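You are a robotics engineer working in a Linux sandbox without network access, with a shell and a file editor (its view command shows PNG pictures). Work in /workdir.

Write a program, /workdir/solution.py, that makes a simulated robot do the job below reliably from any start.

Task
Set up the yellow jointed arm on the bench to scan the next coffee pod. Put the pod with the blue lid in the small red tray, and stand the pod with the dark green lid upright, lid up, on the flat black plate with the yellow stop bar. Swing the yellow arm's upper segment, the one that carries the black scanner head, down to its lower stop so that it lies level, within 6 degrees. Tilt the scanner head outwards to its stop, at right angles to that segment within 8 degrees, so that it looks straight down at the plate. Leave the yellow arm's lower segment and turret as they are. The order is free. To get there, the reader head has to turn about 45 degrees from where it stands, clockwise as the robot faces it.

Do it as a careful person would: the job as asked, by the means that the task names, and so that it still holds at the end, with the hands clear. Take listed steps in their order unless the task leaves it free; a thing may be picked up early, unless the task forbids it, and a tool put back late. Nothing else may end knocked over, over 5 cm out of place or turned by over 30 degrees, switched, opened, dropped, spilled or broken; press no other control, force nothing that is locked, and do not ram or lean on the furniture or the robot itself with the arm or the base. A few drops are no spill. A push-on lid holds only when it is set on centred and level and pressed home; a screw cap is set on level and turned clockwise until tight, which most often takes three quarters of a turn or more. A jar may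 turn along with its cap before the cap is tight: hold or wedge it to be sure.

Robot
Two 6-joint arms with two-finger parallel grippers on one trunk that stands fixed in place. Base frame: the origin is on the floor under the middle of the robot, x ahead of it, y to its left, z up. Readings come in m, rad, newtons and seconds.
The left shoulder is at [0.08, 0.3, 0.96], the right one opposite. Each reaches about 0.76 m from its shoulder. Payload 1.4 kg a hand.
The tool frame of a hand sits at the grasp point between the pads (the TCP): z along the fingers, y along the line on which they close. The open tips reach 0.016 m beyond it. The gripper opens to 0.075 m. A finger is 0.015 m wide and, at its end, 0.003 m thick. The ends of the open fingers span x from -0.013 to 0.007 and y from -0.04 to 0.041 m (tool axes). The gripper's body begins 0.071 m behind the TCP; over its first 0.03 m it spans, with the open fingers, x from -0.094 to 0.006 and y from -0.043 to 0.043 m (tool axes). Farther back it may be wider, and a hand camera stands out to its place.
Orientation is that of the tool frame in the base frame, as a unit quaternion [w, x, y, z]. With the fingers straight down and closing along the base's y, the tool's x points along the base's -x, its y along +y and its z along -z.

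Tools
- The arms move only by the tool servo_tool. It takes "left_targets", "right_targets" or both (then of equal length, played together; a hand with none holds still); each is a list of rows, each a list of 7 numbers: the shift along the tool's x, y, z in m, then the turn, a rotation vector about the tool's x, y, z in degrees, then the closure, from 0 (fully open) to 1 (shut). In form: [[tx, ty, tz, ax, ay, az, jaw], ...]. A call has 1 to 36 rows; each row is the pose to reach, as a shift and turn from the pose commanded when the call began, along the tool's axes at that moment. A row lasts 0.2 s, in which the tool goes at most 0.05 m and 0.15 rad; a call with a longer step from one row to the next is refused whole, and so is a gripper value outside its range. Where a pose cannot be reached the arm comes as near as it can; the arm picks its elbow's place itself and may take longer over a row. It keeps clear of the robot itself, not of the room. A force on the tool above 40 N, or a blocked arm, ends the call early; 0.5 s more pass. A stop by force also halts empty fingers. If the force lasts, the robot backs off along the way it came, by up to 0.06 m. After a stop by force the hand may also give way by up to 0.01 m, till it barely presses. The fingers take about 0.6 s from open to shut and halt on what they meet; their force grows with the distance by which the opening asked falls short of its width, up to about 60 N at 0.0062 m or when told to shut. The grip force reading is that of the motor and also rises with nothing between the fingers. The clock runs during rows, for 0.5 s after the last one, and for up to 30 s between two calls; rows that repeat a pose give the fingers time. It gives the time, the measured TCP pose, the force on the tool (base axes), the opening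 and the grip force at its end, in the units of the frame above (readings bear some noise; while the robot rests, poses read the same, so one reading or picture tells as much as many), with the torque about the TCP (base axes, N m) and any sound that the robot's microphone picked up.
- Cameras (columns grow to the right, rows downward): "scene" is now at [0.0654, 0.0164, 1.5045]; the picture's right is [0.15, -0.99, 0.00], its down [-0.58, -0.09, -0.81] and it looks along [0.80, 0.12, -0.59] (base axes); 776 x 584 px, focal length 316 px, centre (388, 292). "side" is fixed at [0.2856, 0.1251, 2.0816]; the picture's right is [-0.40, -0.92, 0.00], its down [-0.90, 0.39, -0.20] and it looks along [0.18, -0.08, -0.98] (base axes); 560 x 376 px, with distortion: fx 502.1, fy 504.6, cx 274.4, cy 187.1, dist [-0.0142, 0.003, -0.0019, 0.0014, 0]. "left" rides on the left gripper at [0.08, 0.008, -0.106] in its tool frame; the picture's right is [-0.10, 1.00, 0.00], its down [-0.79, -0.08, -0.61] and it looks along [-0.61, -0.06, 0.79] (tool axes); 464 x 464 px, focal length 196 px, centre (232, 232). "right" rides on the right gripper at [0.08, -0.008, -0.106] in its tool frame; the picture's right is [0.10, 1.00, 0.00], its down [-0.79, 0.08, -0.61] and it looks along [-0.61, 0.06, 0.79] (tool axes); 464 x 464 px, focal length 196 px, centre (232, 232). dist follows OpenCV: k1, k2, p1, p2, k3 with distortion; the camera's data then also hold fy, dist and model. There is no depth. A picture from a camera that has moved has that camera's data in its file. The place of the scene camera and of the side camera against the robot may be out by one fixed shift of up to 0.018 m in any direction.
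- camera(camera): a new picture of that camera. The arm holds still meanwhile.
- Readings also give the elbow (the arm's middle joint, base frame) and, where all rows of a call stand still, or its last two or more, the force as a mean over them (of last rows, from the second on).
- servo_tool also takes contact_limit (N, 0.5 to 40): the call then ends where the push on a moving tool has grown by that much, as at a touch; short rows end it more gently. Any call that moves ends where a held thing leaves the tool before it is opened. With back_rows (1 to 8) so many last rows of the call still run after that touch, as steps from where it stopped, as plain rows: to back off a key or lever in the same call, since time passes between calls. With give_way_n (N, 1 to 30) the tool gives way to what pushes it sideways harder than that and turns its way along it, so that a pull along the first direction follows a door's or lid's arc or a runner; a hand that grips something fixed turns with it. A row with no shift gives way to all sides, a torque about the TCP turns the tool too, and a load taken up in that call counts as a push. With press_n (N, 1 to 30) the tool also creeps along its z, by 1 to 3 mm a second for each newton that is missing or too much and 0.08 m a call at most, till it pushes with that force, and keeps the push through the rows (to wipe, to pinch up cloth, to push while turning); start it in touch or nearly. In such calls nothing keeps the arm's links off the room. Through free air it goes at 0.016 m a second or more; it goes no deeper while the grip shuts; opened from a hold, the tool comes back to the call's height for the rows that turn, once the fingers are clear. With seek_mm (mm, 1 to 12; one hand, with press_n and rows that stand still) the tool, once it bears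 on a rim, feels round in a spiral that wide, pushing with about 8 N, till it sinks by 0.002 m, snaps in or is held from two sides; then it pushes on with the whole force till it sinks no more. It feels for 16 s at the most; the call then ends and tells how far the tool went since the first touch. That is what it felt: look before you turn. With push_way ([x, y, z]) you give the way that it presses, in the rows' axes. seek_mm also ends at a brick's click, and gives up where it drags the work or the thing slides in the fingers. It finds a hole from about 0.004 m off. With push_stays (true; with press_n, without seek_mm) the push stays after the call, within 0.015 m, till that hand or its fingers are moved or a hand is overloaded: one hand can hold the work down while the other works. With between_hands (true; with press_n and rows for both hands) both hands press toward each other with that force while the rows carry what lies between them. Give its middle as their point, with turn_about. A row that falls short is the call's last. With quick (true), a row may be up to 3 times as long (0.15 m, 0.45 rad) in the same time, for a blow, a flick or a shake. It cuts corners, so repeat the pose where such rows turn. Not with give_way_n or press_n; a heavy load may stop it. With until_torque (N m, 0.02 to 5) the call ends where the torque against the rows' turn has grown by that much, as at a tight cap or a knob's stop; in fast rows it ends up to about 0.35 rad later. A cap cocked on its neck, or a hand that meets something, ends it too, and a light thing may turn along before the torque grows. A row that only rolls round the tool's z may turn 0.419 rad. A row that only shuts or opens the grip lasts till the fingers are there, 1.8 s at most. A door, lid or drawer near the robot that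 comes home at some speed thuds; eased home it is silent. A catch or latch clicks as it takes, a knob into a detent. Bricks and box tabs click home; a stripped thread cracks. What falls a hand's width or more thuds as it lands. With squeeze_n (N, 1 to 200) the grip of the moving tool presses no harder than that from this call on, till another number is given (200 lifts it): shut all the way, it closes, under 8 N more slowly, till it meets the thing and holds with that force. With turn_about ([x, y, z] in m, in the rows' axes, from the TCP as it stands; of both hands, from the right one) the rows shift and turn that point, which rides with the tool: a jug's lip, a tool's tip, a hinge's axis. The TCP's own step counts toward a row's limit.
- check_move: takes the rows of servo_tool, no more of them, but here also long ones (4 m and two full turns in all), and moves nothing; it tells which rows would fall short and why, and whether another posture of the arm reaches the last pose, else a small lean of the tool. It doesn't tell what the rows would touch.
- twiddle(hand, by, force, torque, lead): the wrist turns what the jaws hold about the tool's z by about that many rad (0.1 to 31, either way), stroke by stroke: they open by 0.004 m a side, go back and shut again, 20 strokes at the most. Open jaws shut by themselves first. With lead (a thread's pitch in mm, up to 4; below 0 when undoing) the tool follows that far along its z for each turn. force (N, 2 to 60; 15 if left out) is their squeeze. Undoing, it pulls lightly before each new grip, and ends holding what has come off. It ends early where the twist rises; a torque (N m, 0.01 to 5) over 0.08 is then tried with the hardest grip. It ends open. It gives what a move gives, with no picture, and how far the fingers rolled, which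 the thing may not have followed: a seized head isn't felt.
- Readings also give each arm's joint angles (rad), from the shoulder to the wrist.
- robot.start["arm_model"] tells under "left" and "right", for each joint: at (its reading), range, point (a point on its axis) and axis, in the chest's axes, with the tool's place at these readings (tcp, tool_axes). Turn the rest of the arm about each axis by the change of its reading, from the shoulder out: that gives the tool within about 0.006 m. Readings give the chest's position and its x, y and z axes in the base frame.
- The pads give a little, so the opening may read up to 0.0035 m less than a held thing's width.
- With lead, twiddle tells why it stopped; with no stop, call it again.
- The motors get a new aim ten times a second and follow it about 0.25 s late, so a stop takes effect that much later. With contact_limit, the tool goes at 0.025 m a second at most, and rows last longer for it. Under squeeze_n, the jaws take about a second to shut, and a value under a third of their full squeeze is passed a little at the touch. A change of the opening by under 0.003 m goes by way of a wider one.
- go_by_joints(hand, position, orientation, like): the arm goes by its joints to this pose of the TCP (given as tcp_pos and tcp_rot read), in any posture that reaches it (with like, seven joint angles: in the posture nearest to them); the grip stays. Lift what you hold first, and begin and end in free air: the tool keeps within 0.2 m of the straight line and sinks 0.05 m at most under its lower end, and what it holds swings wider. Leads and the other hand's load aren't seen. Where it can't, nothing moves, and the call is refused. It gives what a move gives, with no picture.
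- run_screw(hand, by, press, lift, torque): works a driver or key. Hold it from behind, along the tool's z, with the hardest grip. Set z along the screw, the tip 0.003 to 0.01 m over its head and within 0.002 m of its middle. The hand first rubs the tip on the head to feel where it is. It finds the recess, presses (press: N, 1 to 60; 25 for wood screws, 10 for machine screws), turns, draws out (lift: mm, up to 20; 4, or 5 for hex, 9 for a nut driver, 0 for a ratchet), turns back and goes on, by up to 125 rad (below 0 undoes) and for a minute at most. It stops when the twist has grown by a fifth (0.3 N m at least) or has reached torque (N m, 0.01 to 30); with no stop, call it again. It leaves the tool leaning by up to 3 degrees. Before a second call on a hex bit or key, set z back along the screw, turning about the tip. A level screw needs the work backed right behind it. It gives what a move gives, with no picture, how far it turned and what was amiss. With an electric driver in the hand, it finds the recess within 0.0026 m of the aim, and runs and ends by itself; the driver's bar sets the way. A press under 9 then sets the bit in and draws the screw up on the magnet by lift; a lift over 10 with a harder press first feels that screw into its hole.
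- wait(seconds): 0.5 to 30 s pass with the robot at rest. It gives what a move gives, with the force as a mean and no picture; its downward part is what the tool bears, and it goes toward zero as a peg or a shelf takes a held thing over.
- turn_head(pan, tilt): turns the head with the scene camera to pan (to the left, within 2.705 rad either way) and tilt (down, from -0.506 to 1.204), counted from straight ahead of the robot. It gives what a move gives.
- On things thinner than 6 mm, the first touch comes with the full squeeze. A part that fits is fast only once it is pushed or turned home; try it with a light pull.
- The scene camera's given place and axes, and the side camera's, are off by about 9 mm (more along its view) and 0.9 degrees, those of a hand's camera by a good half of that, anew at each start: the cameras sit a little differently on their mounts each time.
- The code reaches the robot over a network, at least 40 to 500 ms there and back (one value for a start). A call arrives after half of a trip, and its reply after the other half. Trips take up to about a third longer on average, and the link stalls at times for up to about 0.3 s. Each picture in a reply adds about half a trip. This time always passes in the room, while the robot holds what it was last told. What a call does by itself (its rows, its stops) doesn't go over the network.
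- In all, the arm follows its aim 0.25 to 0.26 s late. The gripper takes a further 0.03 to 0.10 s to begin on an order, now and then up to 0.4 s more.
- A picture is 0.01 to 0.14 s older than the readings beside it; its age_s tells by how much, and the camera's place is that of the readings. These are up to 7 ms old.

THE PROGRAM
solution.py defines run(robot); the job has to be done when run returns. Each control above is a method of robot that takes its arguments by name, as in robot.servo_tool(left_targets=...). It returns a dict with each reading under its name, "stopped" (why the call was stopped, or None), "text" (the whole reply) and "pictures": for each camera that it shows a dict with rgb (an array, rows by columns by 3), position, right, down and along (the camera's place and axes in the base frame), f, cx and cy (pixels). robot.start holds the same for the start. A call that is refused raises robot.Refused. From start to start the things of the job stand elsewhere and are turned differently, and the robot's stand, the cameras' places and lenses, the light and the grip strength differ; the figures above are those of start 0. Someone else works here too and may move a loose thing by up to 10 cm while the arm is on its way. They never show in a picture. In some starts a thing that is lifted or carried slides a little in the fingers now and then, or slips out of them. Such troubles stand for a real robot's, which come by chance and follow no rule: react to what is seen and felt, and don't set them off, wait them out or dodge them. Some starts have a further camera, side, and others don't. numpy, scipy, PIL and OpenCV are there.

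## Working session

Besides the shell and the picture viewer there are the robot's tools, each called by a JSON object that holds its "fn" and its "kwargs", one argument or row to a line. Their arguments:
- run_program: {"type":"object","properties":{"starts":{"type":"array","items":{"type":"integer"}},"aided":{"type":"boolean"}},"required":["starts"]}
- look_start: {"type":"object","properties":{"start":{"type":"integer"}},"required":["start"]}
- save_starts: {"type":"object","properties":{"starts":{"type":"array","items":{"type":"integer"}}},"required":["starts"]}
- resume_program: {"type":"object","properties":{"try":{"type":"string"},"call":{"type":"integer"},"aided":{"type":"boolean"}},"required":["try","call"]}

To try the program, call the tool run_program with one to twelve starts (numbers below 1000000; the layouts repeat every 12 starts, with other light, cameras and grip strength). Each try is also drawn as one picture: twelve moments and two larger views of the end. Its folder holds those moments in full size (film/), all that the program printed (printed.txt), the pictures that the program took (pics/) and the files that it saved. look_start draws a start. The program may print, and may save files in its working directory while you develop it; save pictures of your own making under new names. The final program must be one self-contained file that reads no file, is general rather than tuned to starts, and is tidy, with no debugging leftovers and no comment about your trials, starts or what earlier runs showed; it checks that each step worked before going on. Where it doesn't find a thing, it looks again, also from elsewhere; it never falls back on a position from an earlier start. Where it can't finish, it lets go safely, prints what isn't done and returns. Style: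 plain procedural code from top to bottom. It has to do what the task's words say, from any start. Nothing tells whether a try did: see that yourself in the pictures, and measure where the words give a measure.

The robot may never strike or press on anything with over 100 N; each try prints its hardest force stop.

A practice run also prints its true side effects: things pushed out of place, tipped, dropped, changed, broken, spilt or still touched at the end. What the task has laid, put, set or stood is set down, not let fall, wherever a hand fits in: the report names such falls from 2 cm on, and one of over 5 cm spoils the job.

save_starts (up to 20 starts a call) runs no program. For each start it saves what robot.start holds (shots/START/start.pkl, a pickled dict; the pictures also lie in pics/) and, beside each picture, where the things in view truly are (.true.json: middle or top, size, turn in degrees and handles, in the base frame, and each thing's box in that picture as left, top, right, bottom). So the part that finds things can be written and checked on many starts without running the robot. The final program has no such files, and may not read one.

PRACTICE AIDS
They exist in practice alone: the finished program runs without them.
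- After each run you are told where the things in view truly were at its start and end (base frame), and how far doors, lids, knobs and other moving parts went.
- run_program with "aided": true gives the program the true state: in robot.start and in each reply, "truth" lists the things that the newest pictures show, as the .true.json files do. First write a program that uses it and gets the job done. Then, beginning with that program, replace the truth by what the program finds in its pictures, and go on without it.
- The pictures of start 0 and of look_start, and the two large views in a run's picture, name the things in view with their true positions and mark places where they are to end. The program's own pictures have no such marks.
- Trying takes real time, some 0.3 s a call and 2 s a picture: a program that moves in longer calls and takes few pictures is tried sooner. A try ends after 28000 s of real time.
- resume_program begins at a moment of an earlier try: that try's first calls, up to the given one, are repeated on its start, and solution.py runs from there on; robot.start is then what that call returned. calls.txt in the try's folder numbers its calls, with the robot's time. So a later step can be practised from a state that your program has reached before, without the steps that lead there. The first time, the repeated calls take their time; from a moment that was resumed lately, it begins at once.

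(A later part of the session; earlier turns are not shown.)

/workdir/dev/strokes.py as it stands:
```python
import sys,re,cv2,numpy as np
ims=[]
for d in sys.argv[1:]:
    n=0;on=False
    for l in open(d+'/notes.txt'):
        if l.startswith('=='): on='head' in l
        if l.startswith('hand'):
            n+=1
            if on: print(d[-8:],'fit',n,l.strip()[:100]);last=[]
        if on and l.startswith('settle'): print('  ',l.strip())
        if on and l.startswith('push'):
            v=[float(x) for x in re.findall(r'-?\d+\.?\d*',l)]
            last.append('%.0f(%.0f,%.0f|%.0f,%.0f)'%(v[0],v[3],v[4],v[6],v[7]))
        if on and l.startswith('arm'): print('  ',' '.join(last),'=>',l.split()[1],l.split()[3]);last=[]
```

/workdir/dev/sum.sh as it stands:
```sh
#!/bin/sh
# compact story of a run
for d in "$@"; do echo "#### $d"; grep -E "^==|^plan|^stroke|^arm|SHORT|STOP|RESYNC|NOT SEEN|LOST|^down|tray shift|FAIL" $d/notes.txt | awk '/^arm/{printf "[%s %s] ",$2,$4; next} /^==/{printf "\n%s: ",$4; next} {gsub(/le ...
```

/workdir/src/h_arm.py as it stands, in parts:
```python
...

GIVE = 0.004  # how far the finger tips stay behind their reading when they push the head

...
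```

{"fn": "run_program", "kwargs": {
  "starts": [38,39,40,43,44,46]
}}

```text
start 38: the program ran to its end; ended at 213 s after 203 calls; force stops 0; side effects: none; picture: runs/010_start38/film.png
truly, at the start (base frame, m): rejected decaf pod middle [0.585, 0.094, 0.825], turned 37.0 degrees; reject tray top [0.57, 0.2, 0.803], turned 90.0 degrees; coffee pod middle [0.635, -0.102, 0.822], turned 97.0 degrees; reading nest top [0.562, 0.065, 0.803], turned 90.0 degrees; yellow arm upper segment middle [0.556, -0.12, 1.224], turned to 30.0 degrees (shut 0.0, open 60.0); reader head middle [0.559, 0.024, 1.282], turned to 45.0 degrees (shut 0.0, open 45.0); leak tester lid middle [0.545, 0.35, 0.896], turned to -0.0 degrees (shut 0.0, open 105.0); yellow arm turret middle [0.553, -0.23, 0.912], turned to 0.0 degrees (shut 0.0, open -70.0); reject tray middle [0.57, 0.2, 0.825], turned 90.0 degrees; leak tester catch middle [0.621, 0.35, 0.879], turned to 0.0 degrees (shut 0.0, open 90.0); yellow arm lower segment middle [0.56, -0.208, 1.053], turned to -0.0 degrees (shut 0.0, open -20.0); read button middle [0.651, -0.27, 0.84], slid to -0.0 (shut 0.0, open 0.004); leak test button middle [0.663, 0.4, 0.866], slid to -0.0 (shut 0.0, open 0.004); check scale middle [0.572, 0.555, 0.809], turned 90.0 degrees; rear case flap middle [0.493, -0.578, 1.026], turned to 104.0 degrees (shut 0.0, open 150.0); right case flap middle [0.68, -0.453, 1.032], turned to 98.0 degrees (shut 0.0, open 150.0)
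truly, at the end (base frame, m): rejected decaf pod middle [0.544, 0.2, 0.826], turned 8.0 degrees; reject tray top [0.57, 0.2, 0.803], turned 90.0 degrees; coffee pod middle [0.561, 0.066, 0.825], turned 118.0 degrees; reading nest top [0.562, 0.065, 0.803], turned 90.0 degrees; yellow arm upper segment middle [0.556, -0.108, 1.185], turned to 0.0 degrees (shut 0.0, open 60.0); reader head middle [0.559, 0.068, 1.154], turned to -2.9 degrees (shut 0.0, open 45.0); leak tester lid middle [0.545, 0.35, 0.896], turned to -0.0 degrees (shut 0.0, open 105.0); yellow arm turret middle [0.553, -0.23, 0.912], turned to -0.1 degrees (shut 0.0, open -70.0); stacker clamp knob middle [0.271, 0.645, 1.067], turned to 0.0 degrees (shut 0.0, open 120.0); yellow arm lower segment middle [0.56, -0.207, 1.053], turned to 0.4 degrees (shut 0.0, open -20.0); rear case flap middle [0.493, -0.578, 1.026], turned to 104.0 degrees (shut 0.0, open 150.0); reject tray middle [0.57, 0.2, 0.825], turned 90.0 degrees; leak tester catch middle [0.621, 0.35, 0.879], turned to 0.0 degrees (shut 0.0, open 90.0); check scale middle [0.572, 0.555, 0.809], turned 90.0 degrees; leak test button middle [0.663, 0.4, 0.866], slid to -0.0 (shut 0.0, open 0.004); read button middle [0.651, -0.27, 0.84], slid to -0.0 (shut 0.0, open 0.004)
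truly, parts that move: yellow arm upper segment turns from 0 (shut) to 60 (open) degrees: 30 at the start, -0 to 30 on the way, 0 at the end; reader head turns from 0 (shut) to 45 (open) degrees: 45 at the start, -2.9 to 45 on the way, -2.9 at the end; leak tester lid turns from 0 (shut) to 105 (open) degrees: -0 at the start, -0 to -0 on the way, -0 at the end; yellow arm turret turns from 0 (shut) to -70 (open) degrees: 0 at the start, -0.2 to 0 on the way, -0.1 at the end; leak tester catch turns from 0 (shut) to 90 (open) degrees: 0 at the start, 0 to 0 on the way, 0 at the end; yellow arm lower segment turns from 0 (shut) to -20 (open) degrees: -0 at the start, -0 to 0.4 on the way, 0.4 at the end; read button slides from 0 (shut) to 4 (open) mm: -0 at the start, -0 to -0 on the way, -0 at the end; leak test button slides from 0 (shut) to 4 (open) mm: -0 at the start, -0 to -0 on the way, -0 at the end
Done. [2, 1, 1, 2]

start 39: the program ran to its end; ended at 182 s after 169 calls; force stops 0; side effects: none; picture: runs/010_start39/film.png
truly, at the start (base frame, m): rejected decaf pod middle [0.509, 0.046, 0.825], turned 70.0 degrees; reject tray top [0.539, 0.198, 0.803], turned -94.0 degrees; coffee pod middle [0.488, -0.104, 0.822], turned -77.0 degrees; reading nest top [0.562, 0.065, 0.803], turned 90.0 degrees; yellow arm upper segment middle [0.556, -0.12, 1.224], turned to 30.0 degrees (shut 0.0, open 60.0); reader head middle [0.559, 0.024, 1.282], turned to 45.0 degrees (shut 0.0, open 45.0); leak tester lid middle [0.545, 0.35, 0.896], turned to -0.0 degrees (shut 0.0, open 105.0); yellow arm turret middle [0.553, -0.23, 0.912], turned to -0.0 degrees (shut 0.0, open -70.0); reject tray middle [0.539, 0.198, 0.825], turned -94.0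 degrees; leak tester catch middle [0.621, 0.35, 0.879], turned to 0.0 degrees (shut 0.0, open 90.0); yellow arm lower segment middle [0.56, -0.208, 1.053], turned to -0.0 degrees (shut 0.0, open -20.0); leak test button middle [0.663, 0.4, 0.866], slid to -0.0 (shut 0.0, open 0.004); check scale middle [0.572, 0.555, 0.809], turned 90.0 degrees; rear case flap middle [0.493, -0.578, 1.026], turned to 104.0 degrees (shut 0.0, open 150.0); right case flap middle [0.68, -0.453, 1.032], turned to 98.0 degrees (shut 0.0, open 150.0); shipping case middle [0.68, -0.578, 0.886], turned 90.0 degrees
truly, at the end (base frame, m): rejected decaf pod middle [0.54, 0.196, 0.826], turned 149.0 degrees; reject tray top [0.539, 0.198, 0.803], turned -94.0 degrees; coffee pod middle [0.559, 0.066, 0.825], turned -67.0 degrees; reading nest top [0.562, 0.065, 0.803], turned 90.0 degrees; yellow arm upper segment middle [0.557, -0.108, 1.185], turned to 0.2 degrees (shut 0.0, open 60.0); reader head middle [0.561, 0.068, 1.155], turned to -3.3 degrees (shut 0.0, open 45.0); leak tester lid middle [0.545, 0.35, 0.896], turned to -0.0 degrees (shut 0.0, open 105.0); yellow arm turret middle [0.553, -0.23, 0.912], turned to -0.4 degrees (shut 0.0, open -70.0); yellow arm lower segment middle [0.56, -0.207, 1.053], turned to 0.4 degrees (shut 0.0, open -20.0); rear case flap middle [0.493, -0.578, 1.026], turned to 104.0 degrees (shut 0.0, open 150.0); reject tray middle [0.539, 0.198, 0.825], turned -94.0 degrees; leak tester catch middle [0.621, 0.35, 0.879], turned to 0.0 degrees (shut 0.0, open 90.0); check scale middle [0.572, 0.555, 0.809], turned 90.0 degrees; leak test button middle [0.663, 0.4, 0.866], slid to -0.0 (shut 0.0, open 0.004); read button middle [0.651, -0.27, 0.84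], slid to -0.0 (shut 0.0, open 0.004)
truly, parts that move: yellow arm upper segment turns from 0 (shut) to 60 (open) degrees: 30 at the start, -0 to 30 on the way, 0.2 at the end; reader head turns from 0 (shut) to 45 (open) degrees: 45 at the start, -3.3 to 45 on the way, -3.3 at the end; leak tester lid turns from 0 (shut) to 105 (open) degrees: -0 at the start, -0 to -0 on the way, -0 at the end; yellow arm turret turns from 0 (shut) to -70 (open) degrees: -0 at the start, -0.8 to -0 on the way, -0.4 at the end; leak tester catch turns from 0 (shut) to 90 (open) degrees: 0 at the start, 0 to 0 on the way, 0 at the end; yellow arm lower segment turns from 0 (shut) to -20 (open) degrees: -0 at the start, -0 to 0.4 on the way, 0.4 at the end; leak test button slides from 0 (shut) to 4 (open) mm: -0 at the start, -0 to -0 on the way, -0 at the end; rear case flap turns from 0 (shut) to 150 (open) degrees: 104 at the start, 104 to 104 on the way, 104 at the end
Done. [1, 1, 1, 1]

start 40: the program ran to its end; ended at 243 s after 177 calls; force stops 0; side effects: none; picture: runs/010_start40/film.png
truly, at the start (base frame, m): rejected decaf pod middle [0.483, 0.126, 0.825], turned 174.0 degrees; reject tray top [0.619, 0.267, 0.805], turned 93.0 degrees; coffee pod middle [0.516, -0.077, 0.822], turned 59.0 degrees; reading nest top [0.512, 0.115, 0.803], turned 90.0 degrees; yellow arm upper segment middle [0.506, -0.07, 1.224], turned to 30.0 degrees (shut 0.0, open 60.0); reader head middle [0.509, 0.074, 1.282], turned to 45.0 degrees (shut 0.0, open 45.0); leak tester lid middle [0.495, 0.4, 0.896], turned to -0.0 degrees (shut 0.0, open 105.0); yellow arm turret middle [0.503, -0.18, 0.912], turned to -0.0 degrees (shut 0.0, open -70.0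); leak tester catch middle [0.571, 0.4, 0.879], turned to 0.0 degrees (shut 0.0, open 90.0); read button middle [0.601, -0.22, 0.84], slid to -0.0 (shut 0.0, open 0.004); reject tray middle [0.619, 0.266, 0.827], turned 93.0 degrees; yellow arm lower segment middle [0.51, -0.158, 1.053], turned to -0.0 degrees (shut 0.0, open -20.0); leak test button middle [0.613, 0.45, 0.866], slid to -0.0 (shut 0.0, open 0.004); rear case flap middle [0.443, -0.528, 1.026], turned to 104.0 degrees (shut 0.0, open 150.0); right case flap middle [0.63, -0.403, 1.032], turned to 98.0 degrees (shut 0.0, open 150.0); shipping case middle [0.63, -0.528, 0.886], turned 90.0 degrees
truly, at the end (base frame, m): rejected decaf pod middle [0.62, 0.274, 0.828], turned -106.0 degrees; reject tray top [0.619, 0.267, 0.805], turned 93.0 degrees; coffee pod middle [0.511, 0.117, 0.825], turned 56.0 degrees; reading nest top [0.512, 0.115, 0.803], turned 90.0 degrees; yellow arm upper segment middle [0.506, -0.057, 1.186], turned to 0.8 degrees (shut 0.0, open 60.0); reader head middle [0.51, 0.118, 1.157], turned to -1.0 degrees (shut 0.0, open 45.0); leak tester lid middle [0.495, 0.4, 0.896], turned to -0.0 degrees (shut 0.0, open 105.0); rear case flap middle [0.443, -0.528, 1.026], turned to 104.0 degrees (shut 0.0, open 150.0); yellow arm turret middle [0.503, -0.18, 0.912], turned to -0.2 degrees (shut 0.0, open -70.0); yellow arm lower segment middle [0.51, -0.157, 1.053], turned to 0.5 degrees (shut 0.0, open -20.0); leak tester catch middle [0.571, 0.4, 0.879], turned to 0.0 degrees (shut 0.0, open 90.0); stacker clamp knob middle [0.221, 0.695, 1.067], turned to 0.0 degrees (shut 0.0, open 120.0); right case flap middle [0.63, -0.403, 1.032], turned to 98.0 degrees (shut 0.0, open 150.0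); read button middle [0.601, -0.22, 0.84], slid to -0.0 (shut 0.0, open 0.004); leak test button middle [0.613, 0.45, 0.866], slid to -0.0 (shut 0.0, open 0.004); reject tray middle [0.619, 0.266, 0.827], turned 93.0 degrees
truly, parts that move: yellow arm upper segment turns from 0 (shut) to 60 (open) degrees: 30 at the start, -0 to 30 on the way, 0.8 at the end; reader head turns from 0 (shut) to 45 (open) degrees: 45 at the start, -1 to 45 on the way, -1 at the end; leak tester lid turns from 0 (shut) to 105 (open) degrees: -0 at the start, -0 to -0 on the way, -0 at the end; yellow arm turret turns from 0 (shut) to -70 (open) degrees: -0 at the start, -0.3 to -0 on the way, -0.2 at the end; leak tester catch turns from 0 (shut) to 90 (open) degrees: 0 at the start, 0 to 0 on the way, 0 at the end; read button slides from 0 (shut) to 4 (open) mm: -0 at the start, -0 to -0 on the way, -0 at the end; yellow arm lower segment turns from 0 (shut) to -20 (open) degrees: -0 at the start, -0 to 0.5 on the way, 0.5 at the end; leak test button slides from 0 (shut) to 4 (open) mm: -0 at the start, -0 to -0 on the way, -0 at the end
Done. [1, 2, 1, 1]

start 43: the program ran to its end; ended at 199 s after 165 calls; force stops 0; side effects: none; picture: runs/010_start43/film.png
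truly, at the start (base frame, m): rejected decaf pod middle [0.538, 0.025, 0.825], turned 4.0 degrees; reject tray top [0.608, 0.125, 0.805], turned -92.0 degrees; coffee pod middle [0.624, -0.09, 0.822], turned -83.0 degrees; reading nest top [0.612, 0.015, 0.803], turned 90.0 degrees; yellow arm upper segment middle [0.606, -0.17, 1.224], turned to 30.0 degrees (shut 0.0, open 60.0); reader head middle [0.609, -0.026, 1.282], turned to 45.0 degrees (shut 0.0, open 45.0); leak tester lid middle [0.595, 0.3, 0.896], turned to -0.0 degrees (shut 0.0, open 105.0); yellow arm turret middle [0.603, -0.28, 0.912], turned to -0.0 degrees (shut 0.0, open -70.0); leak tester catch middle [0.671, 0.3, 0.879], turned to 0.0 degrees (shut 0.0, open 90.0); yellow arm lower segment middle [0.61, -0.258, 1.053], turned to -0.0 degrees (shut 0.0, open -20.0); reject tray middle [0.608, 0.126, 0.827], turned -92.0 degrees; check scale middle [0.622, 0.505, 0.809], turned 90.0 degrees; leak test button middle [0.713, 0.35, 0.866], slid to -0.0 (shut 0.0, open 0.004); rear case flap middle [0.543, -0.628, 1.026], turned to 104.0 degrees (shut 0.0, open 150.0); lot coder plug middle [0.535, 0.66, 0.844], turned 90.0 degrees; right case flap middle [0.73, -0.503, 1.032], turned to 98.0 degrees (shut 0.0, open 150.0)
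truly, at the end (base frame, m): rejected decaf pod middle [0.585, 0.124, 0.828], turned 12.0 degrees; reject tray top [0.608, 0.125, 0.805], turned -92.0 degrees; coffee pod middle [0.611, 0.013, 0.825], turned -83.0 degrees; reading nest top [0.612, 0.015, 0.803], turned 90.0 degrees; yellow arm upper segment middle [0.607, -0.158, 1.185], turned to 0.3 degrees (shut 0.0, open 60.0); reader head middle [0.61, 0.018, 1.155], turned to -2.1 degrees (shut 0.0, open 45.0); leak tester lid middle [0.595, 0.3, 0.896], turned to -0.0 degrees (shut 0.0, open 105.0); yellow arm turret middle [0.603, -0.28, 0.912], turned to -0.3 degrees (shut 0.0, open -70.0); yellow arm lower segment middle [0.61, -0.257, 1.053], turned to 0.4 degrees (shut 0.0, open -20.0); rear case flap middle [0.543, -0.628, 1.026], turned to 104.0 degrees (shut 0.0, open 150.0); leak tester catch middle [0.671, 0.3, 0.879], turned to 0.0 degrees (shut 0.0, open 90.0); reject tray middle [0.608, 0.126, 0.827], turned -92.0 degrees; check scale middle [0.622, 0.505, 0.809], turned 90.0 degrees
truly, parts that move: yellow arm upper segment turns from 0 (shut) to 60 (open) degrees: 30 at the start, -0 to 30 on the way, 0.3 at the end; reader head turns from 0 (shut) to 45 (open) degrees: 45 at the start, -2.1 to 45 on the way, -2.1 at the end; leak tester lid turns from 0 (shut) to 105 (open) degrees: -0 at the start, -0 to -0 on the way, -0 at the end; yellow arm turret turns from 0 (shut) to -70 (open) degrees: -0 at the start, -0.4 to -0 on the way, -0.3 at the end; leak tester catch turns from 0 (shut) to 90 (open) degrees: 0 at the start, 0 to 0 on the way, 0 at the end; yellow arm lower segment turns from 0 (shut) to -20 (open) degrees: -0 at the start, -0 to 0.4 on the way, 0.4 at the end; leak test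 button slides from 0 (shut) to 4 (open) mm: -0 at the start, -0 to -0 on the way, -0 at the end; rear case flap turns from 0 (shut) to 150 (open) degrees: 104 at the start, 104 to 104 on the way, 104 at the end
Done. [1, 1, 1, 1]

start 44: the program ran to its end; ended at 179 s after 163 calls; force stops 0; side effects: none; picture: runs/010_start44/film.png
truly, at the start (base frame, m): rejected decaf pod middle [0.55, 0.036, 0.825], turned 76.0 degrees; reject tray top [0.603, 0.19, 0.805], turned 97.0 degrees; coffee pod middle [0.507, -0.057, 0.822], turned 111.0 degrees; reading nest top [0.562, 0.065, 0.803], turned 90.0 degrees; yellow arm upper segment middle [0.556, -0.12, 1.224], turned to 30.0 degrees (shut 0.0, open 60.0); reader head middle [0.559, 0.024, 1.282], turned to 45.0 degrees (shut 0.0, open 45.0); leak tester lid middle [0.545, 0.35, 0.896], turned to -0.0 degrees (shut 0.0, open 105.0); yellow arm turret middle [0.553, -0.23, 0.912], turned to -0.0 degrees (shut 0.0, open -70.0); leak tester catch middle [0.621, 0.35, 0.879], turned to 0.0 degrees (shut 0.0, open 90.0); reject tray middle [0.603, 0.191, 0.827], turned 97.0 degrees; yellow arm lower segment middle [0.56, -0.208, 1.053], turned to -0.0 degrees (shut 0.0, open -20.0); read button middle [0.651, -0.27, 0.84], slid to -0.0 (shut 0.0, open 0.004); leak test button middle [0.663, 0.4, 0.866], slid to -0.0 (shut 0.0, open 0.004); check scale middle [0.572, 0.555, 0.809], turned 90.0 degrees; rear case flap middle [0.493, -0.578, 1.026], turned to 104.0 degrees (shut 0.0, open 150.0); right case flap middle [0.68, -0.453, 1.032], turned to 98.0 degrees (shut 0.0, open 150.0)
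truly, at the end (base frame, m): rejected decaf pod middle [0.605, 0.189, 0.828], turned 75.0 degrees; reject tray top [0.603, 0.19, 0.805], turned 97.0 degrees; coffee pod middle [0.54, 0.052, 0.825], turned 110.0 degrees; reading nest top [0.562, 0.065, 0.803], turned 90.0 degrees; yellow arm upper segment middle [0.556, -0.108, 1.187], turned to 1.2 degrees (shut 0.0, open 60.0); reader head middle [0.559, 0.067, 1.159], turned to 0.0 degrees (shut 0.0, open 45.0); leak tester lid middle [0.545, 0.35, 0.896], turned to -0.0 degrees (shut 0.0, open 105.0); yellow arm turret middle [0.553, -0.23, 0.912], turned to -0.1 degrees (shut 0.0, open -70.0); rear case flap middle [0.493, -0.578, 1.026], turned to 104.0 degrees (shut 0.0, open 150.0); yellow arm lower segment middle [0.56, -0.208, 1.053], turned to 0.3 degrees (shut 0.0, open -20.0); leak tester catch middle [0.621, 0.35, 0.879], turned to 0.0 degrees (shut 0.0, open 90.0); reject tray middle [0.603, 0.191, 0.827], turned 97.0 degrees; read button middle [0.651, -0.27, 0.84], slid to -0.0 (shut 0.0, open 0.004); leak test button middle [0.663, 0.4, 0.866], slid to -0.0 (shut 0.0, open 0.004); check scale middle [0.572, 0.555, 0.809], turned 90.0 degrees; right case flap middle [0.68, -0.453, 1.032], turned to 98.0 degrees (shut 0.0, open 150.0)
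truly, parts that move: yellow arm upper segment turns from 0 (shut) to 60 (open) degrees: 30 at the start, -0 to 30 on the way, 1.2 at the end; reader head turns from 0 (shut) to 45 (open) degrees: 45 at the start, 0 to 45 on the way, 0 at the end; leak tester lid turns from 0 (shut) to 105 (open) degrees: -0 at the start, -0 to -0 on the way, -0 at the end; yellow arm turret turns from 0 (shut) to -70 (open) degrees: -0 at the start, -0.3 to -0 on the way, -0.1 at the end; leak tester catch turns from 0 (shut) to 90 (open) degrees: 0 at the start, 0 to 0 on the way, 0 at the end; yellow arm lower segment turns from 0 (shut) to -20 (open) degrees: -0 at the start, -0 to 0.3 on the way, 0.3 at the end; read button slides from 0 (shut) to 4 (open) mm: -0 at the start, -0 to -0 on the way, -0 at the end; leak test button slides from 0 (shut) to 4 (open) mm: -0 at the start, -0 to -0 on the way, -0 at the end
Done. [1, 1, 1, 1]

start 46: the program ran to its end; ended at 249 s after 204 calls; force stops 0; side effects: none; picture: runs/010_start46/film.png
truly, at the start (base frame, m): rejected decaf pod middle [0.584, 0.142, 0.825], turned 144.0 degrees; reject tray top [0.57, 0.25, 0.803], turned 90.0 degrees; coffee pod middle [0.595, -0.081, 0.822], turned -66.0 degrees; reading nest top [0.562, 0.115, 0.803], turned 90.0 degrees; yellow arm upper segment middle [0.556, -0.07, 1.224], turned to 30.0 degrees (shut 0.0, open 60.0); reader head middle [0.559, 0.074, 1.282], turned to 45.0 degrees (shut 0.0, open 45.0); leak tester lid middle [0.545, 0.4, 0.896], turned to -0.0 degrees (shut 0.0, open 105.0); reject tray middle [0.57, 0.25, 0.825], turned 90.0 degrees; yellow arm turret middle [0.553, -0.18, 0.912], turned to -0.0 degrees (shut 0.0, open -70.0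); leak tester catch middle [0.621, 0.4, 0.879], turned to 0.0 degrees (shut 0.0, open 90.0); read button middle [0.651, -0.22, 0.84], slid to -0.0 (shut 0.0, open 0.004); yellow arm lower segment middle [0.56, -0.158, 1.053], turned to -0.0 degrees (shut 0.0, open -20.0); rear case flap middle [0.493, -0.528, 1.026], turned to 104.0 degrees (shut 0.0, open 150.0); leak test button middle [0.663, 0.45, 0.866], slid to -0.0 (shut 0.0, open 0.004); right case flap middle [0.68, -0.403, 1.032], turned to 98.0 degrees (shut 0.0, open 150.0); check scale middle [0.572, 0.605, 0.809], turned 90.0 degrees
truly, at the end (base frame, m): rejected decaf pod middle [0.566, 0.249, 0.826], turned -98.0 degrees; reject tray top [0.57, 0.25, 0.803], turned 90.0 degrees; coffee pod middle [0.561, 0.112, 0.825], turned -46.0 degrees; reading nest top [0.562, 0.115, 0.803], turned 90.0 degrees; yellow arm upper segment middle [0.556, -0.058, 1.186], turned to 0.9 degrees (shut 0.0, open 60.0); reader head middle [0.56, 0.118, 1.158], turned to -0.9 degrees (shut 0.0, open 45.0); rear case flap middle [0.493, -0.528, 1.026], turned to 104.0 degrees (shut 0.0, open 150.0); leak tester lid middle [0.545, 0.4, 0.896], turned to -0.0 degrees (shut 0.0, open 105.0); yellow arm turret middle [0.553, -0.18, 0.912], turned to -0.2 degrees (shut 0.0, open -70.0); yellow arm lower segment middle [0.56, -0.157, 1.053], turned to 0.4 degrees (shut 0.0, open -20.0); reject tray middle [0.57, 0.25, 0.825], turned 90.0 degrees; stacker clamp knob middle [0.271, 0.695, 1.067], turned to 0.0 degrees (shut 0.0, open 120.0); leak tester catch middle [0.621, 0.4, 0.879], turned to 0.0 degrees (shut 0.0, open 90.0); right case flap middle [0.68, -0.403, 1.032], turned to 98.0 degrees (shut 0.0, open 150.0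)
truly, parts that move: yellow arm upper segment turns from 0 (shut) to 60 (open) degrees: 30 at the start, -0 to 30 on the way, 0.9 at the end; reader head turns from 0 (shut) to 45 (open) degrees: 45 at the start, -0.9 to 45 on the way, -0.9 at the end; leak tester lid turns from 0 (shut) to 105 (open) degrees: -0 at the start, -0 to -0 on the way, -0 at the end; yellow arm turret turns from 0 (shut) to -70 (open) degrees: -0 at the start, -0.4 to -0 on the way, -0.2 at the end; leak tester catch turns from 0 (shut) to 90 (open) degrees: 0 at the start, 0 to 0 on the way, 0 at the end; read button slides from 0 (shut) to 4 (open) mm: -0 at the start, -0 to -0 on the way, -0 at the end; yellow arm lower segment turns from 0 (shut) to -20 (open) degrees: -0 at the start, -0 to 0.4 on the way, 0.4 at the end; rear case flap turns from 0 (shut) to 150 (open) degrees: 104 at the start, 104 to 104 on the way, 104 at the end
Done. [1, 3, 1, 1]
```

```bash
cd /workdir && dev/sum.sh runs/010_* | sed 's/plan [a-z]* //g; s/stroke //g' | cut -c1-260; python3 dev/strokes.py runs/010_* | grep -v settle | cut -c1-200
```

```text
#### runs/010_start38
[29.8 43.7] 
blue: left 35 -50 0 7.7018 6.1425 | left 35 -50 0 7.7018 6.1425 | NOT SEEN True | [29.8 43.6] 
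blue: left 20 -20 -50 15.5082 11.4964 | tray shift [-0.1, -0.0, 0.0] | down [-0.0, -0.5, 1.0] | [29.8 43.7] 
green: right 40 0 30 17.0 17.0 | right 40 0 20 17.0 17.0 | down [0.5, 0.0, 1.8] | [29.8 43.7] 
upper: ('right', (10, 90, 0.12)) 0.0161 | [-0.5 43.7] 
scanner: ('right', (20, 116)) 0.033 | [-0.5 5.5] 
scanner: ('right', (20, 112)) 0.0275 | [-0.6 -4.3] 
#### runs/010_start39
[30.0 43.9] 
blue: left 30 -20 60 17.0 16.9086 | left 30 -20 60 17.0 16.9086 | tray shift [0.0, -0.6, 0.0] | down [-0.0, -0.7, 1.0] | [30.0 44.0] 
green: left 40 -30 -20 17.0 17.0 | down [0.1, -0.1, -0.4] | [30.0 43.9] 
upper: ('right', (10, 90, 0.12)) 0.0143 | ('right', (10, 90, 0.12)) 0.0157 | [-0.2 44.0] 
scanner: ('right', (20, 116)) 0.033 | [0.2 -3.5] 
#### runs/010_start40
[29.8 43.4] [30.0 43.2] [29.7 43.2] 
blue: left 35 -30 50 17.0 8.8656 | left 35 -30 60 17.0 9.5792 | tray shift [-0.0, 0.6, 0.0] | down [0.3, -0.4, 1.5] | [29.9 43.4] 
green: left 40 -70 -70 17.0 17.0 | NOT SEEN True | [30.0 43.4] 
green: left 25 -30 -30 17.0 17.0 | down [0.9, 1.1, 0.7] | [29.9 43.4] 
upper: ('right', (20, 80, 0.12)) 0.0167 | ('right', (20, 80, 0.12)) 0.0183 | [-0.4 42.8] 
scanner: ('right', (20, 112)) 0.0275 | [0.5 -2.5] 
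#### runs/010_start43
[30.9 44.0] 
blue: left 30 -70 -50 10.9187 10.4218 | left 30 -60 -50 8.3633 10.4218 | tray shift [-0.1, 3.9, 0.0] | down [1.8, -1.0, 4.1] | [30.9 43.6] 
green: right 45 30 30 17.0 17.0 | right 45 30 30 17.0 17.0 | down [0.4, -0.9, 0.0] | [30.9 43.9] 
upper: ('right', (10, 90, 0.12)) 0.0148 | [0.8 43.7] 
scanner: ('right', (20, 116)) 0.033 | [1.3 -1.6] 
#### runs/010_start44
[29.9 43.6] 
blue: left 30 -30 -30 17.0 7.0941 | left 30 -30 -30 17.0 7.0941 | tray shift [-1.6, -0.3, 0.0] | down [2.1, -0.5, 2.1] | [29.9 43.7] 
green: left 40 -30 -30 17.0 17.0 | down [0.6, -0.2, -1.3] | [29.9 43.6] 
upper: ('right', (10, 90, 0.12)) 0.0146 | ('right', (10, 90, 0.12)) 0.016 | play right 2 [-0.8, -1.2, -0.5] 0.0 STOP stopped in row 2 (right hand): the | [-0.3 44.0] 
scanner: ('right', (20, 116)) 0.033 | [0.7 -1.3] 
#### runs/010_start46
[30.0 44.8] 
blue: left 45 40 60 10.5912 11.4558 | left 35 -60 60 14.5921 13.6905 | tray shift [0.0, -1.6, 0.0] | down [0.6, -0.4, 0.1] | [30.0 44.7] 
green: left 55 -70 -20 9.3297 17.0 | NOT SEEN True | [30.0 44.6] 
green: left 55 -30 -20 6.0123 17.0 | NOT SEEN True | [30.0 44.7] 
green: left 50 -50 -30 4.3701 17.0 | down [1.0, -1.2, 1.0] | [30.0 44.6] 
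upper: ('right', (10, 90, 0.12)) 0.0138 | ('right', (10, 90, 0.12)) 0.0152 | play right 2 [0.3, -0.2, 0.7] 0.0 STOP stopped in row 2 (right hand): the a | [-0.3 43.6] 
scanner: ('right', (20, 116)) 0.033 | [0.6 -1.5] 
_start38 fit 14 hand right 80 82 [-3.5, 1.0, 1.5] [0.4, -1.6, 1.3] sd [0.6, 2.2, 1.2]
   11(-0,6|6,-4) 12(0,6|14,-17) 13(-0,5|21,-30) 19(1,1|24,-36) 28(1,1|26,-39) 42(1,0|23,-39) 71(0,-26|6,-11) => -0.5 5.5
_start38 fit 15 hand right 75 77 [0.6, -0.6, 0.4] [-0.3, -0.5, 0.2] sd [1.0, 2.0, 1.2]
   10(-0,9|4,-6) 12(0,6|12,-12) 13(-0,6|21,-18) 16(-0,5|27,-24) 19(1,4|30,-27) 21(1,3|33,-31) 24(0,2|33,-32) => -0.6 -4.3
_start39 fit 12 hand right 80 83 [-0.8, 4.5, 0.7] [-0.1, -2.3, 1.3] sd [0.6, 2.4, 1.2]
   8(-0,6|3,6) 10(0,6|11,-5) 11(0,5|19,-17) 12(0,4|27,-28) 25(1,0|26,-29) 34(1,1|28,-32) 49(-1,-1|26,-30) 59(-0,-3|28,-27) 70(-0,-5|28,-22) => 0.2 -3.5
_start40 fit 14 hand right 75 80 [-1.4, 2.3, 3.8] [1.3, 1.3, 2.0] sd [0.9, 2.5, 1.4]
   10(-0,5|4,-2) 12(-0,2|12,-10) 13(-0,0|20,-18) 16(-1,-2|26,-24) 24(-1,-2|31,-26) 43(-3,-5|29,-17) 56(-2,-9|30,-8) 70(-0,-11|27,3) => 0.5 -2.5
_start43 fit 12 hand right 83 85 [1.9, 0.2, -0.2] [0.3, -0.9, 1.3] sd [0.5, 2.4, 1.2]
   9(0,6|5,3) 11(0,5|12,-8) 12(0,5|20,-20) 13(0,4|28,-32) 22(1,1|29,-36) 35(0,0|28,-35) 50(-1,-2|28,-32) 63(-0,-5|28,-28) 69(-0,-7|30,-21) => 1.3 -1.6
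_start44 fit 12 hand right 83 85 [2.9, 7.4, 1.7] [-0.2, -1.1, 1.1] sd [0.6, 2.5, 1.3]
   11(0,-2|2,7) 13(-0,-3|9,2) 17(-2,-2|17,-4) 17(-2,-2|26,-12) 19(-2,-1|34,-20) 34(-2,-2|34,-15) 50(-3,-5|34,-8) 62(-1,-9|35,1) 70(-0,-6|36,7) => 0.7 -1.3
_start46 fit 17 hand right 85 88 [2.4, 6.4, 2.4] [-0.5, -0.0, 2.6] sd [0.6, 2.4, 1.3]
   11(0,-0|6,8) 13(-0,-2|13,2) 14(-0,-2|20,-4) 16(-1,-1|28,-11) 19(-1,-1|35,-18) 32(-2,-2|36,-15) 50(-2,-6|34,-8) 63(-0,-9|34,2) 69(-0,-8|36,9) => 0.6 -1.5
```

```bash
cd /workdir && sed -i 's/^GIVE = 0.004/GIVE = 0.0025/' src/h_arm.py; head -16 runs/010_start40/notes.txt | grep -v ^play | cut -c1-80; grep -v "^play\|^go\|^settle" runs/010_start46/notes.txt | sed -n '/== stand/,/down/p' | grep -v "^scene\|^tray\|^arm" | cut -c1-100;  python3 - <<'E'
import cv2,numpy as np,glob
L=[l for l in open('runs/010_start46/notes.txt') if l.startswith(('hand','NOT'))]
ks=[i for i,l in enumerate(L) if l.startswith('NOT')]
sc=sorted(glob.glob('runs/010_start40/pics/*scene.png'))
b=cv2.resize(cv2.imread(sc[2])[170:344,190:480],(500,300),interpolation=cv2.INTER_CUBIC)
cv2.imwrite('v/a.png',np.hstack([cv2.imread(f'runs/010_start46/fit{k-j:02d}.jpg')[:300] for j,k in enumerate(ks)]+[b]))
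E
```

```text
cell 126 127
scene 125 127 [4.2, -0.7, 8.4]
tray 42 48
arm 29.8 0.83 43.4 0.61
lid [6.5, 103.3, 844.9] 0.8 24 -0.01 0.08
scene 124 127 [5.7, 0.4, 8.3]
tray 45 48
arm 30.0 0.84 43.2 0.61
lid [6.5, 103.4, 845.0] 0.79 24 -0.01 0.07
scene 127 127 [3.2, -1.1, 8.7]
tray 43 48
arm 29.7 0.82 43.2 0.62
lid [6.5, 103.1, 844.9] 0.82 24 -0.02 0.08
lid [-28.0, 305.9, 847.9] 0.5 24 0.17 0.03
== stand the green pod on the plate
plan green left 55 -70 -20 9.3297 17.0
hand left 50 57 [1.8, -14.7, 4.8] [0.2, 0.5, -0.9] sd [1.3, 2.0, 1.2]
lid [35.4, 99.0, 844.8] 0.77 24 -0.09 0.08
hand left 48 55 [0.3, -1.6, 0.1] [-0.0, 0.3, -0.7] sd [0.9, 1.5, 0.6]
lid [35.3, 99.8, 845.0] 0.65 24 -0.13 -0.01
hand left 36 51 [-0.0, -0.5, 1.0] [-0.0, -0.1, -0.0] sd [0.8, 1.4, 0.4]
NOT SEEN True
lid [35.2, 99.2, 844.9] 0.85 24 -0.04 0.17
lid [3.9, 428.7, 849.9] 0.81 24 0.27 0.13
== stand the green pod on the plate
plan green left 55 -30 -20 6.0123 17.0
hand left 47 52 [2.0, 3.0, -0.5] [0.1, -0.3, 1.5] sd [0.9, 0.7, 0.3]
lid [34.4, 99.8, 845.0] 0.72 24 -0.02 0.13
hand left 39 44 [0.5, 0.2, -0.1] [-0.1, 0.1, -0.0] sd [1.5, 0.9, 0.3]
NOT SEEN True
lid [35.2, 99.2, 844.9] 0.86 24 -0.04 0.17
lid [4.1, 428.7, 849.9] 0.81 24 0.27 0.13
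== stand the green pod on the plate
plan green left 50 -50 -30 4.3701 17.0
hand left 44 55 [-1.8, -1.0, -1.3] [0.0, -0.1, -0.3] sd [1.8, 1.3, 1.3]
lid [34.9, 99.6, 845.2] 0.88 24 -0.04 0.21
hand left 49 55 [-0.1, -0.1, 0.6] [0.0, 0.2, -0.1] sd [1.1, 1.1, 0.6]
lid [35.1, 99.6, 845.1] 0.79 24 -0.07 0.08
hand left 42 50 [-0.3, -0.3, 0.2] [-0.1, 0.1, -0.4] sd [1.0, 1.2, 0.5]
lid [35.0, 100.1, 845.1] 0.5 24 -0.11 -0.06
hand left 63 83 [1.7, 3.4, -2.0] [0.3, -0.4, 0.5] sd [0.2, 0.4, 0.3]
down [1.0, -1.2, 1.0]
```

View /workdir/v/a.png

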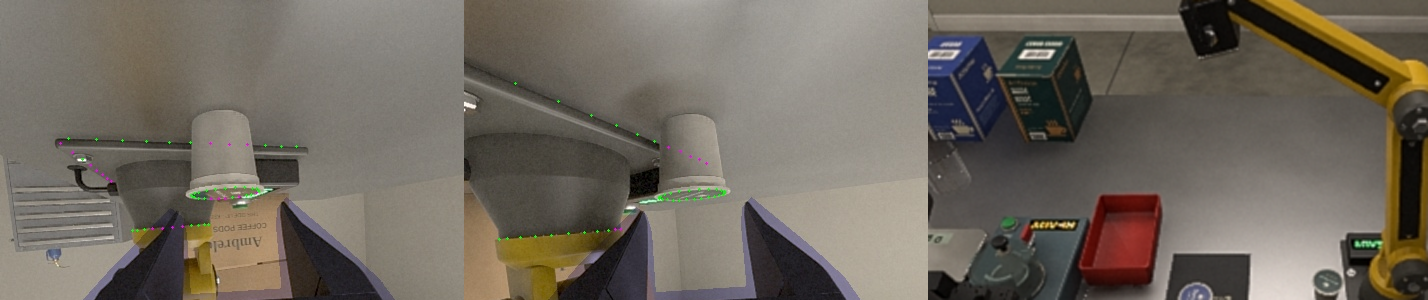

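```bash
cd /workdir && ls && ls src dev runs | head -100 && cat build.sh && wc -l src/*.py
```

```text
build.sh
dev
mont.py
pics
runs
shots
solution.py
src
start0
tools_list.py
v
dev:
base0.py
bundle.py
bundle2.py
calib.pkl
calib.py
cell.py
fing.py
fing2.py
h1.py
h2.py
kin.py
lib.py
m1.py
m2.py
m3.py
mov.py
q1.py
q2.py
q3.py
s1.py
s2.py
s3.py
strokes.py
sum.sh
t1.py
t2.py
t3.py
util.py
vis.py

runs:
002_start3
003_start4
003_start8
004_start3
005_start3
006_start0
006_start10
006_start2
006_start7
007_start0
008_start0
009_start24
009_start25
009_start29
009_start30
009_start33
009_start35
010_start38
010_start39
010_start40
010_start43
010_start44
010_start46

src:
a_head.py
b_vis.py
c_shapes.py
d_move.py
e_room.py
f_look.py
g_pods.py
h_arm.py
x_run.py
y_debug.py
#!/bin/sh
cd /workdir; cat src/[a-y]_*.py > solution.py; python -m pyflakes solution.py 2>/dev/null; python -c "import ast;ast.parse(open('solution.py').read())"; wc -l solution.py
   44 src/a_head.py
  143 src/b_vis.py
  128 src/c_shapes.py
  105 src/d_move.py
  101 src/e_room.py
  192 src/f_look.py
  215 src/g_pods.py
  117 src/h_arm.py
   53 src/x_run.py
   19 src/y_debug.py
 1117 total
```

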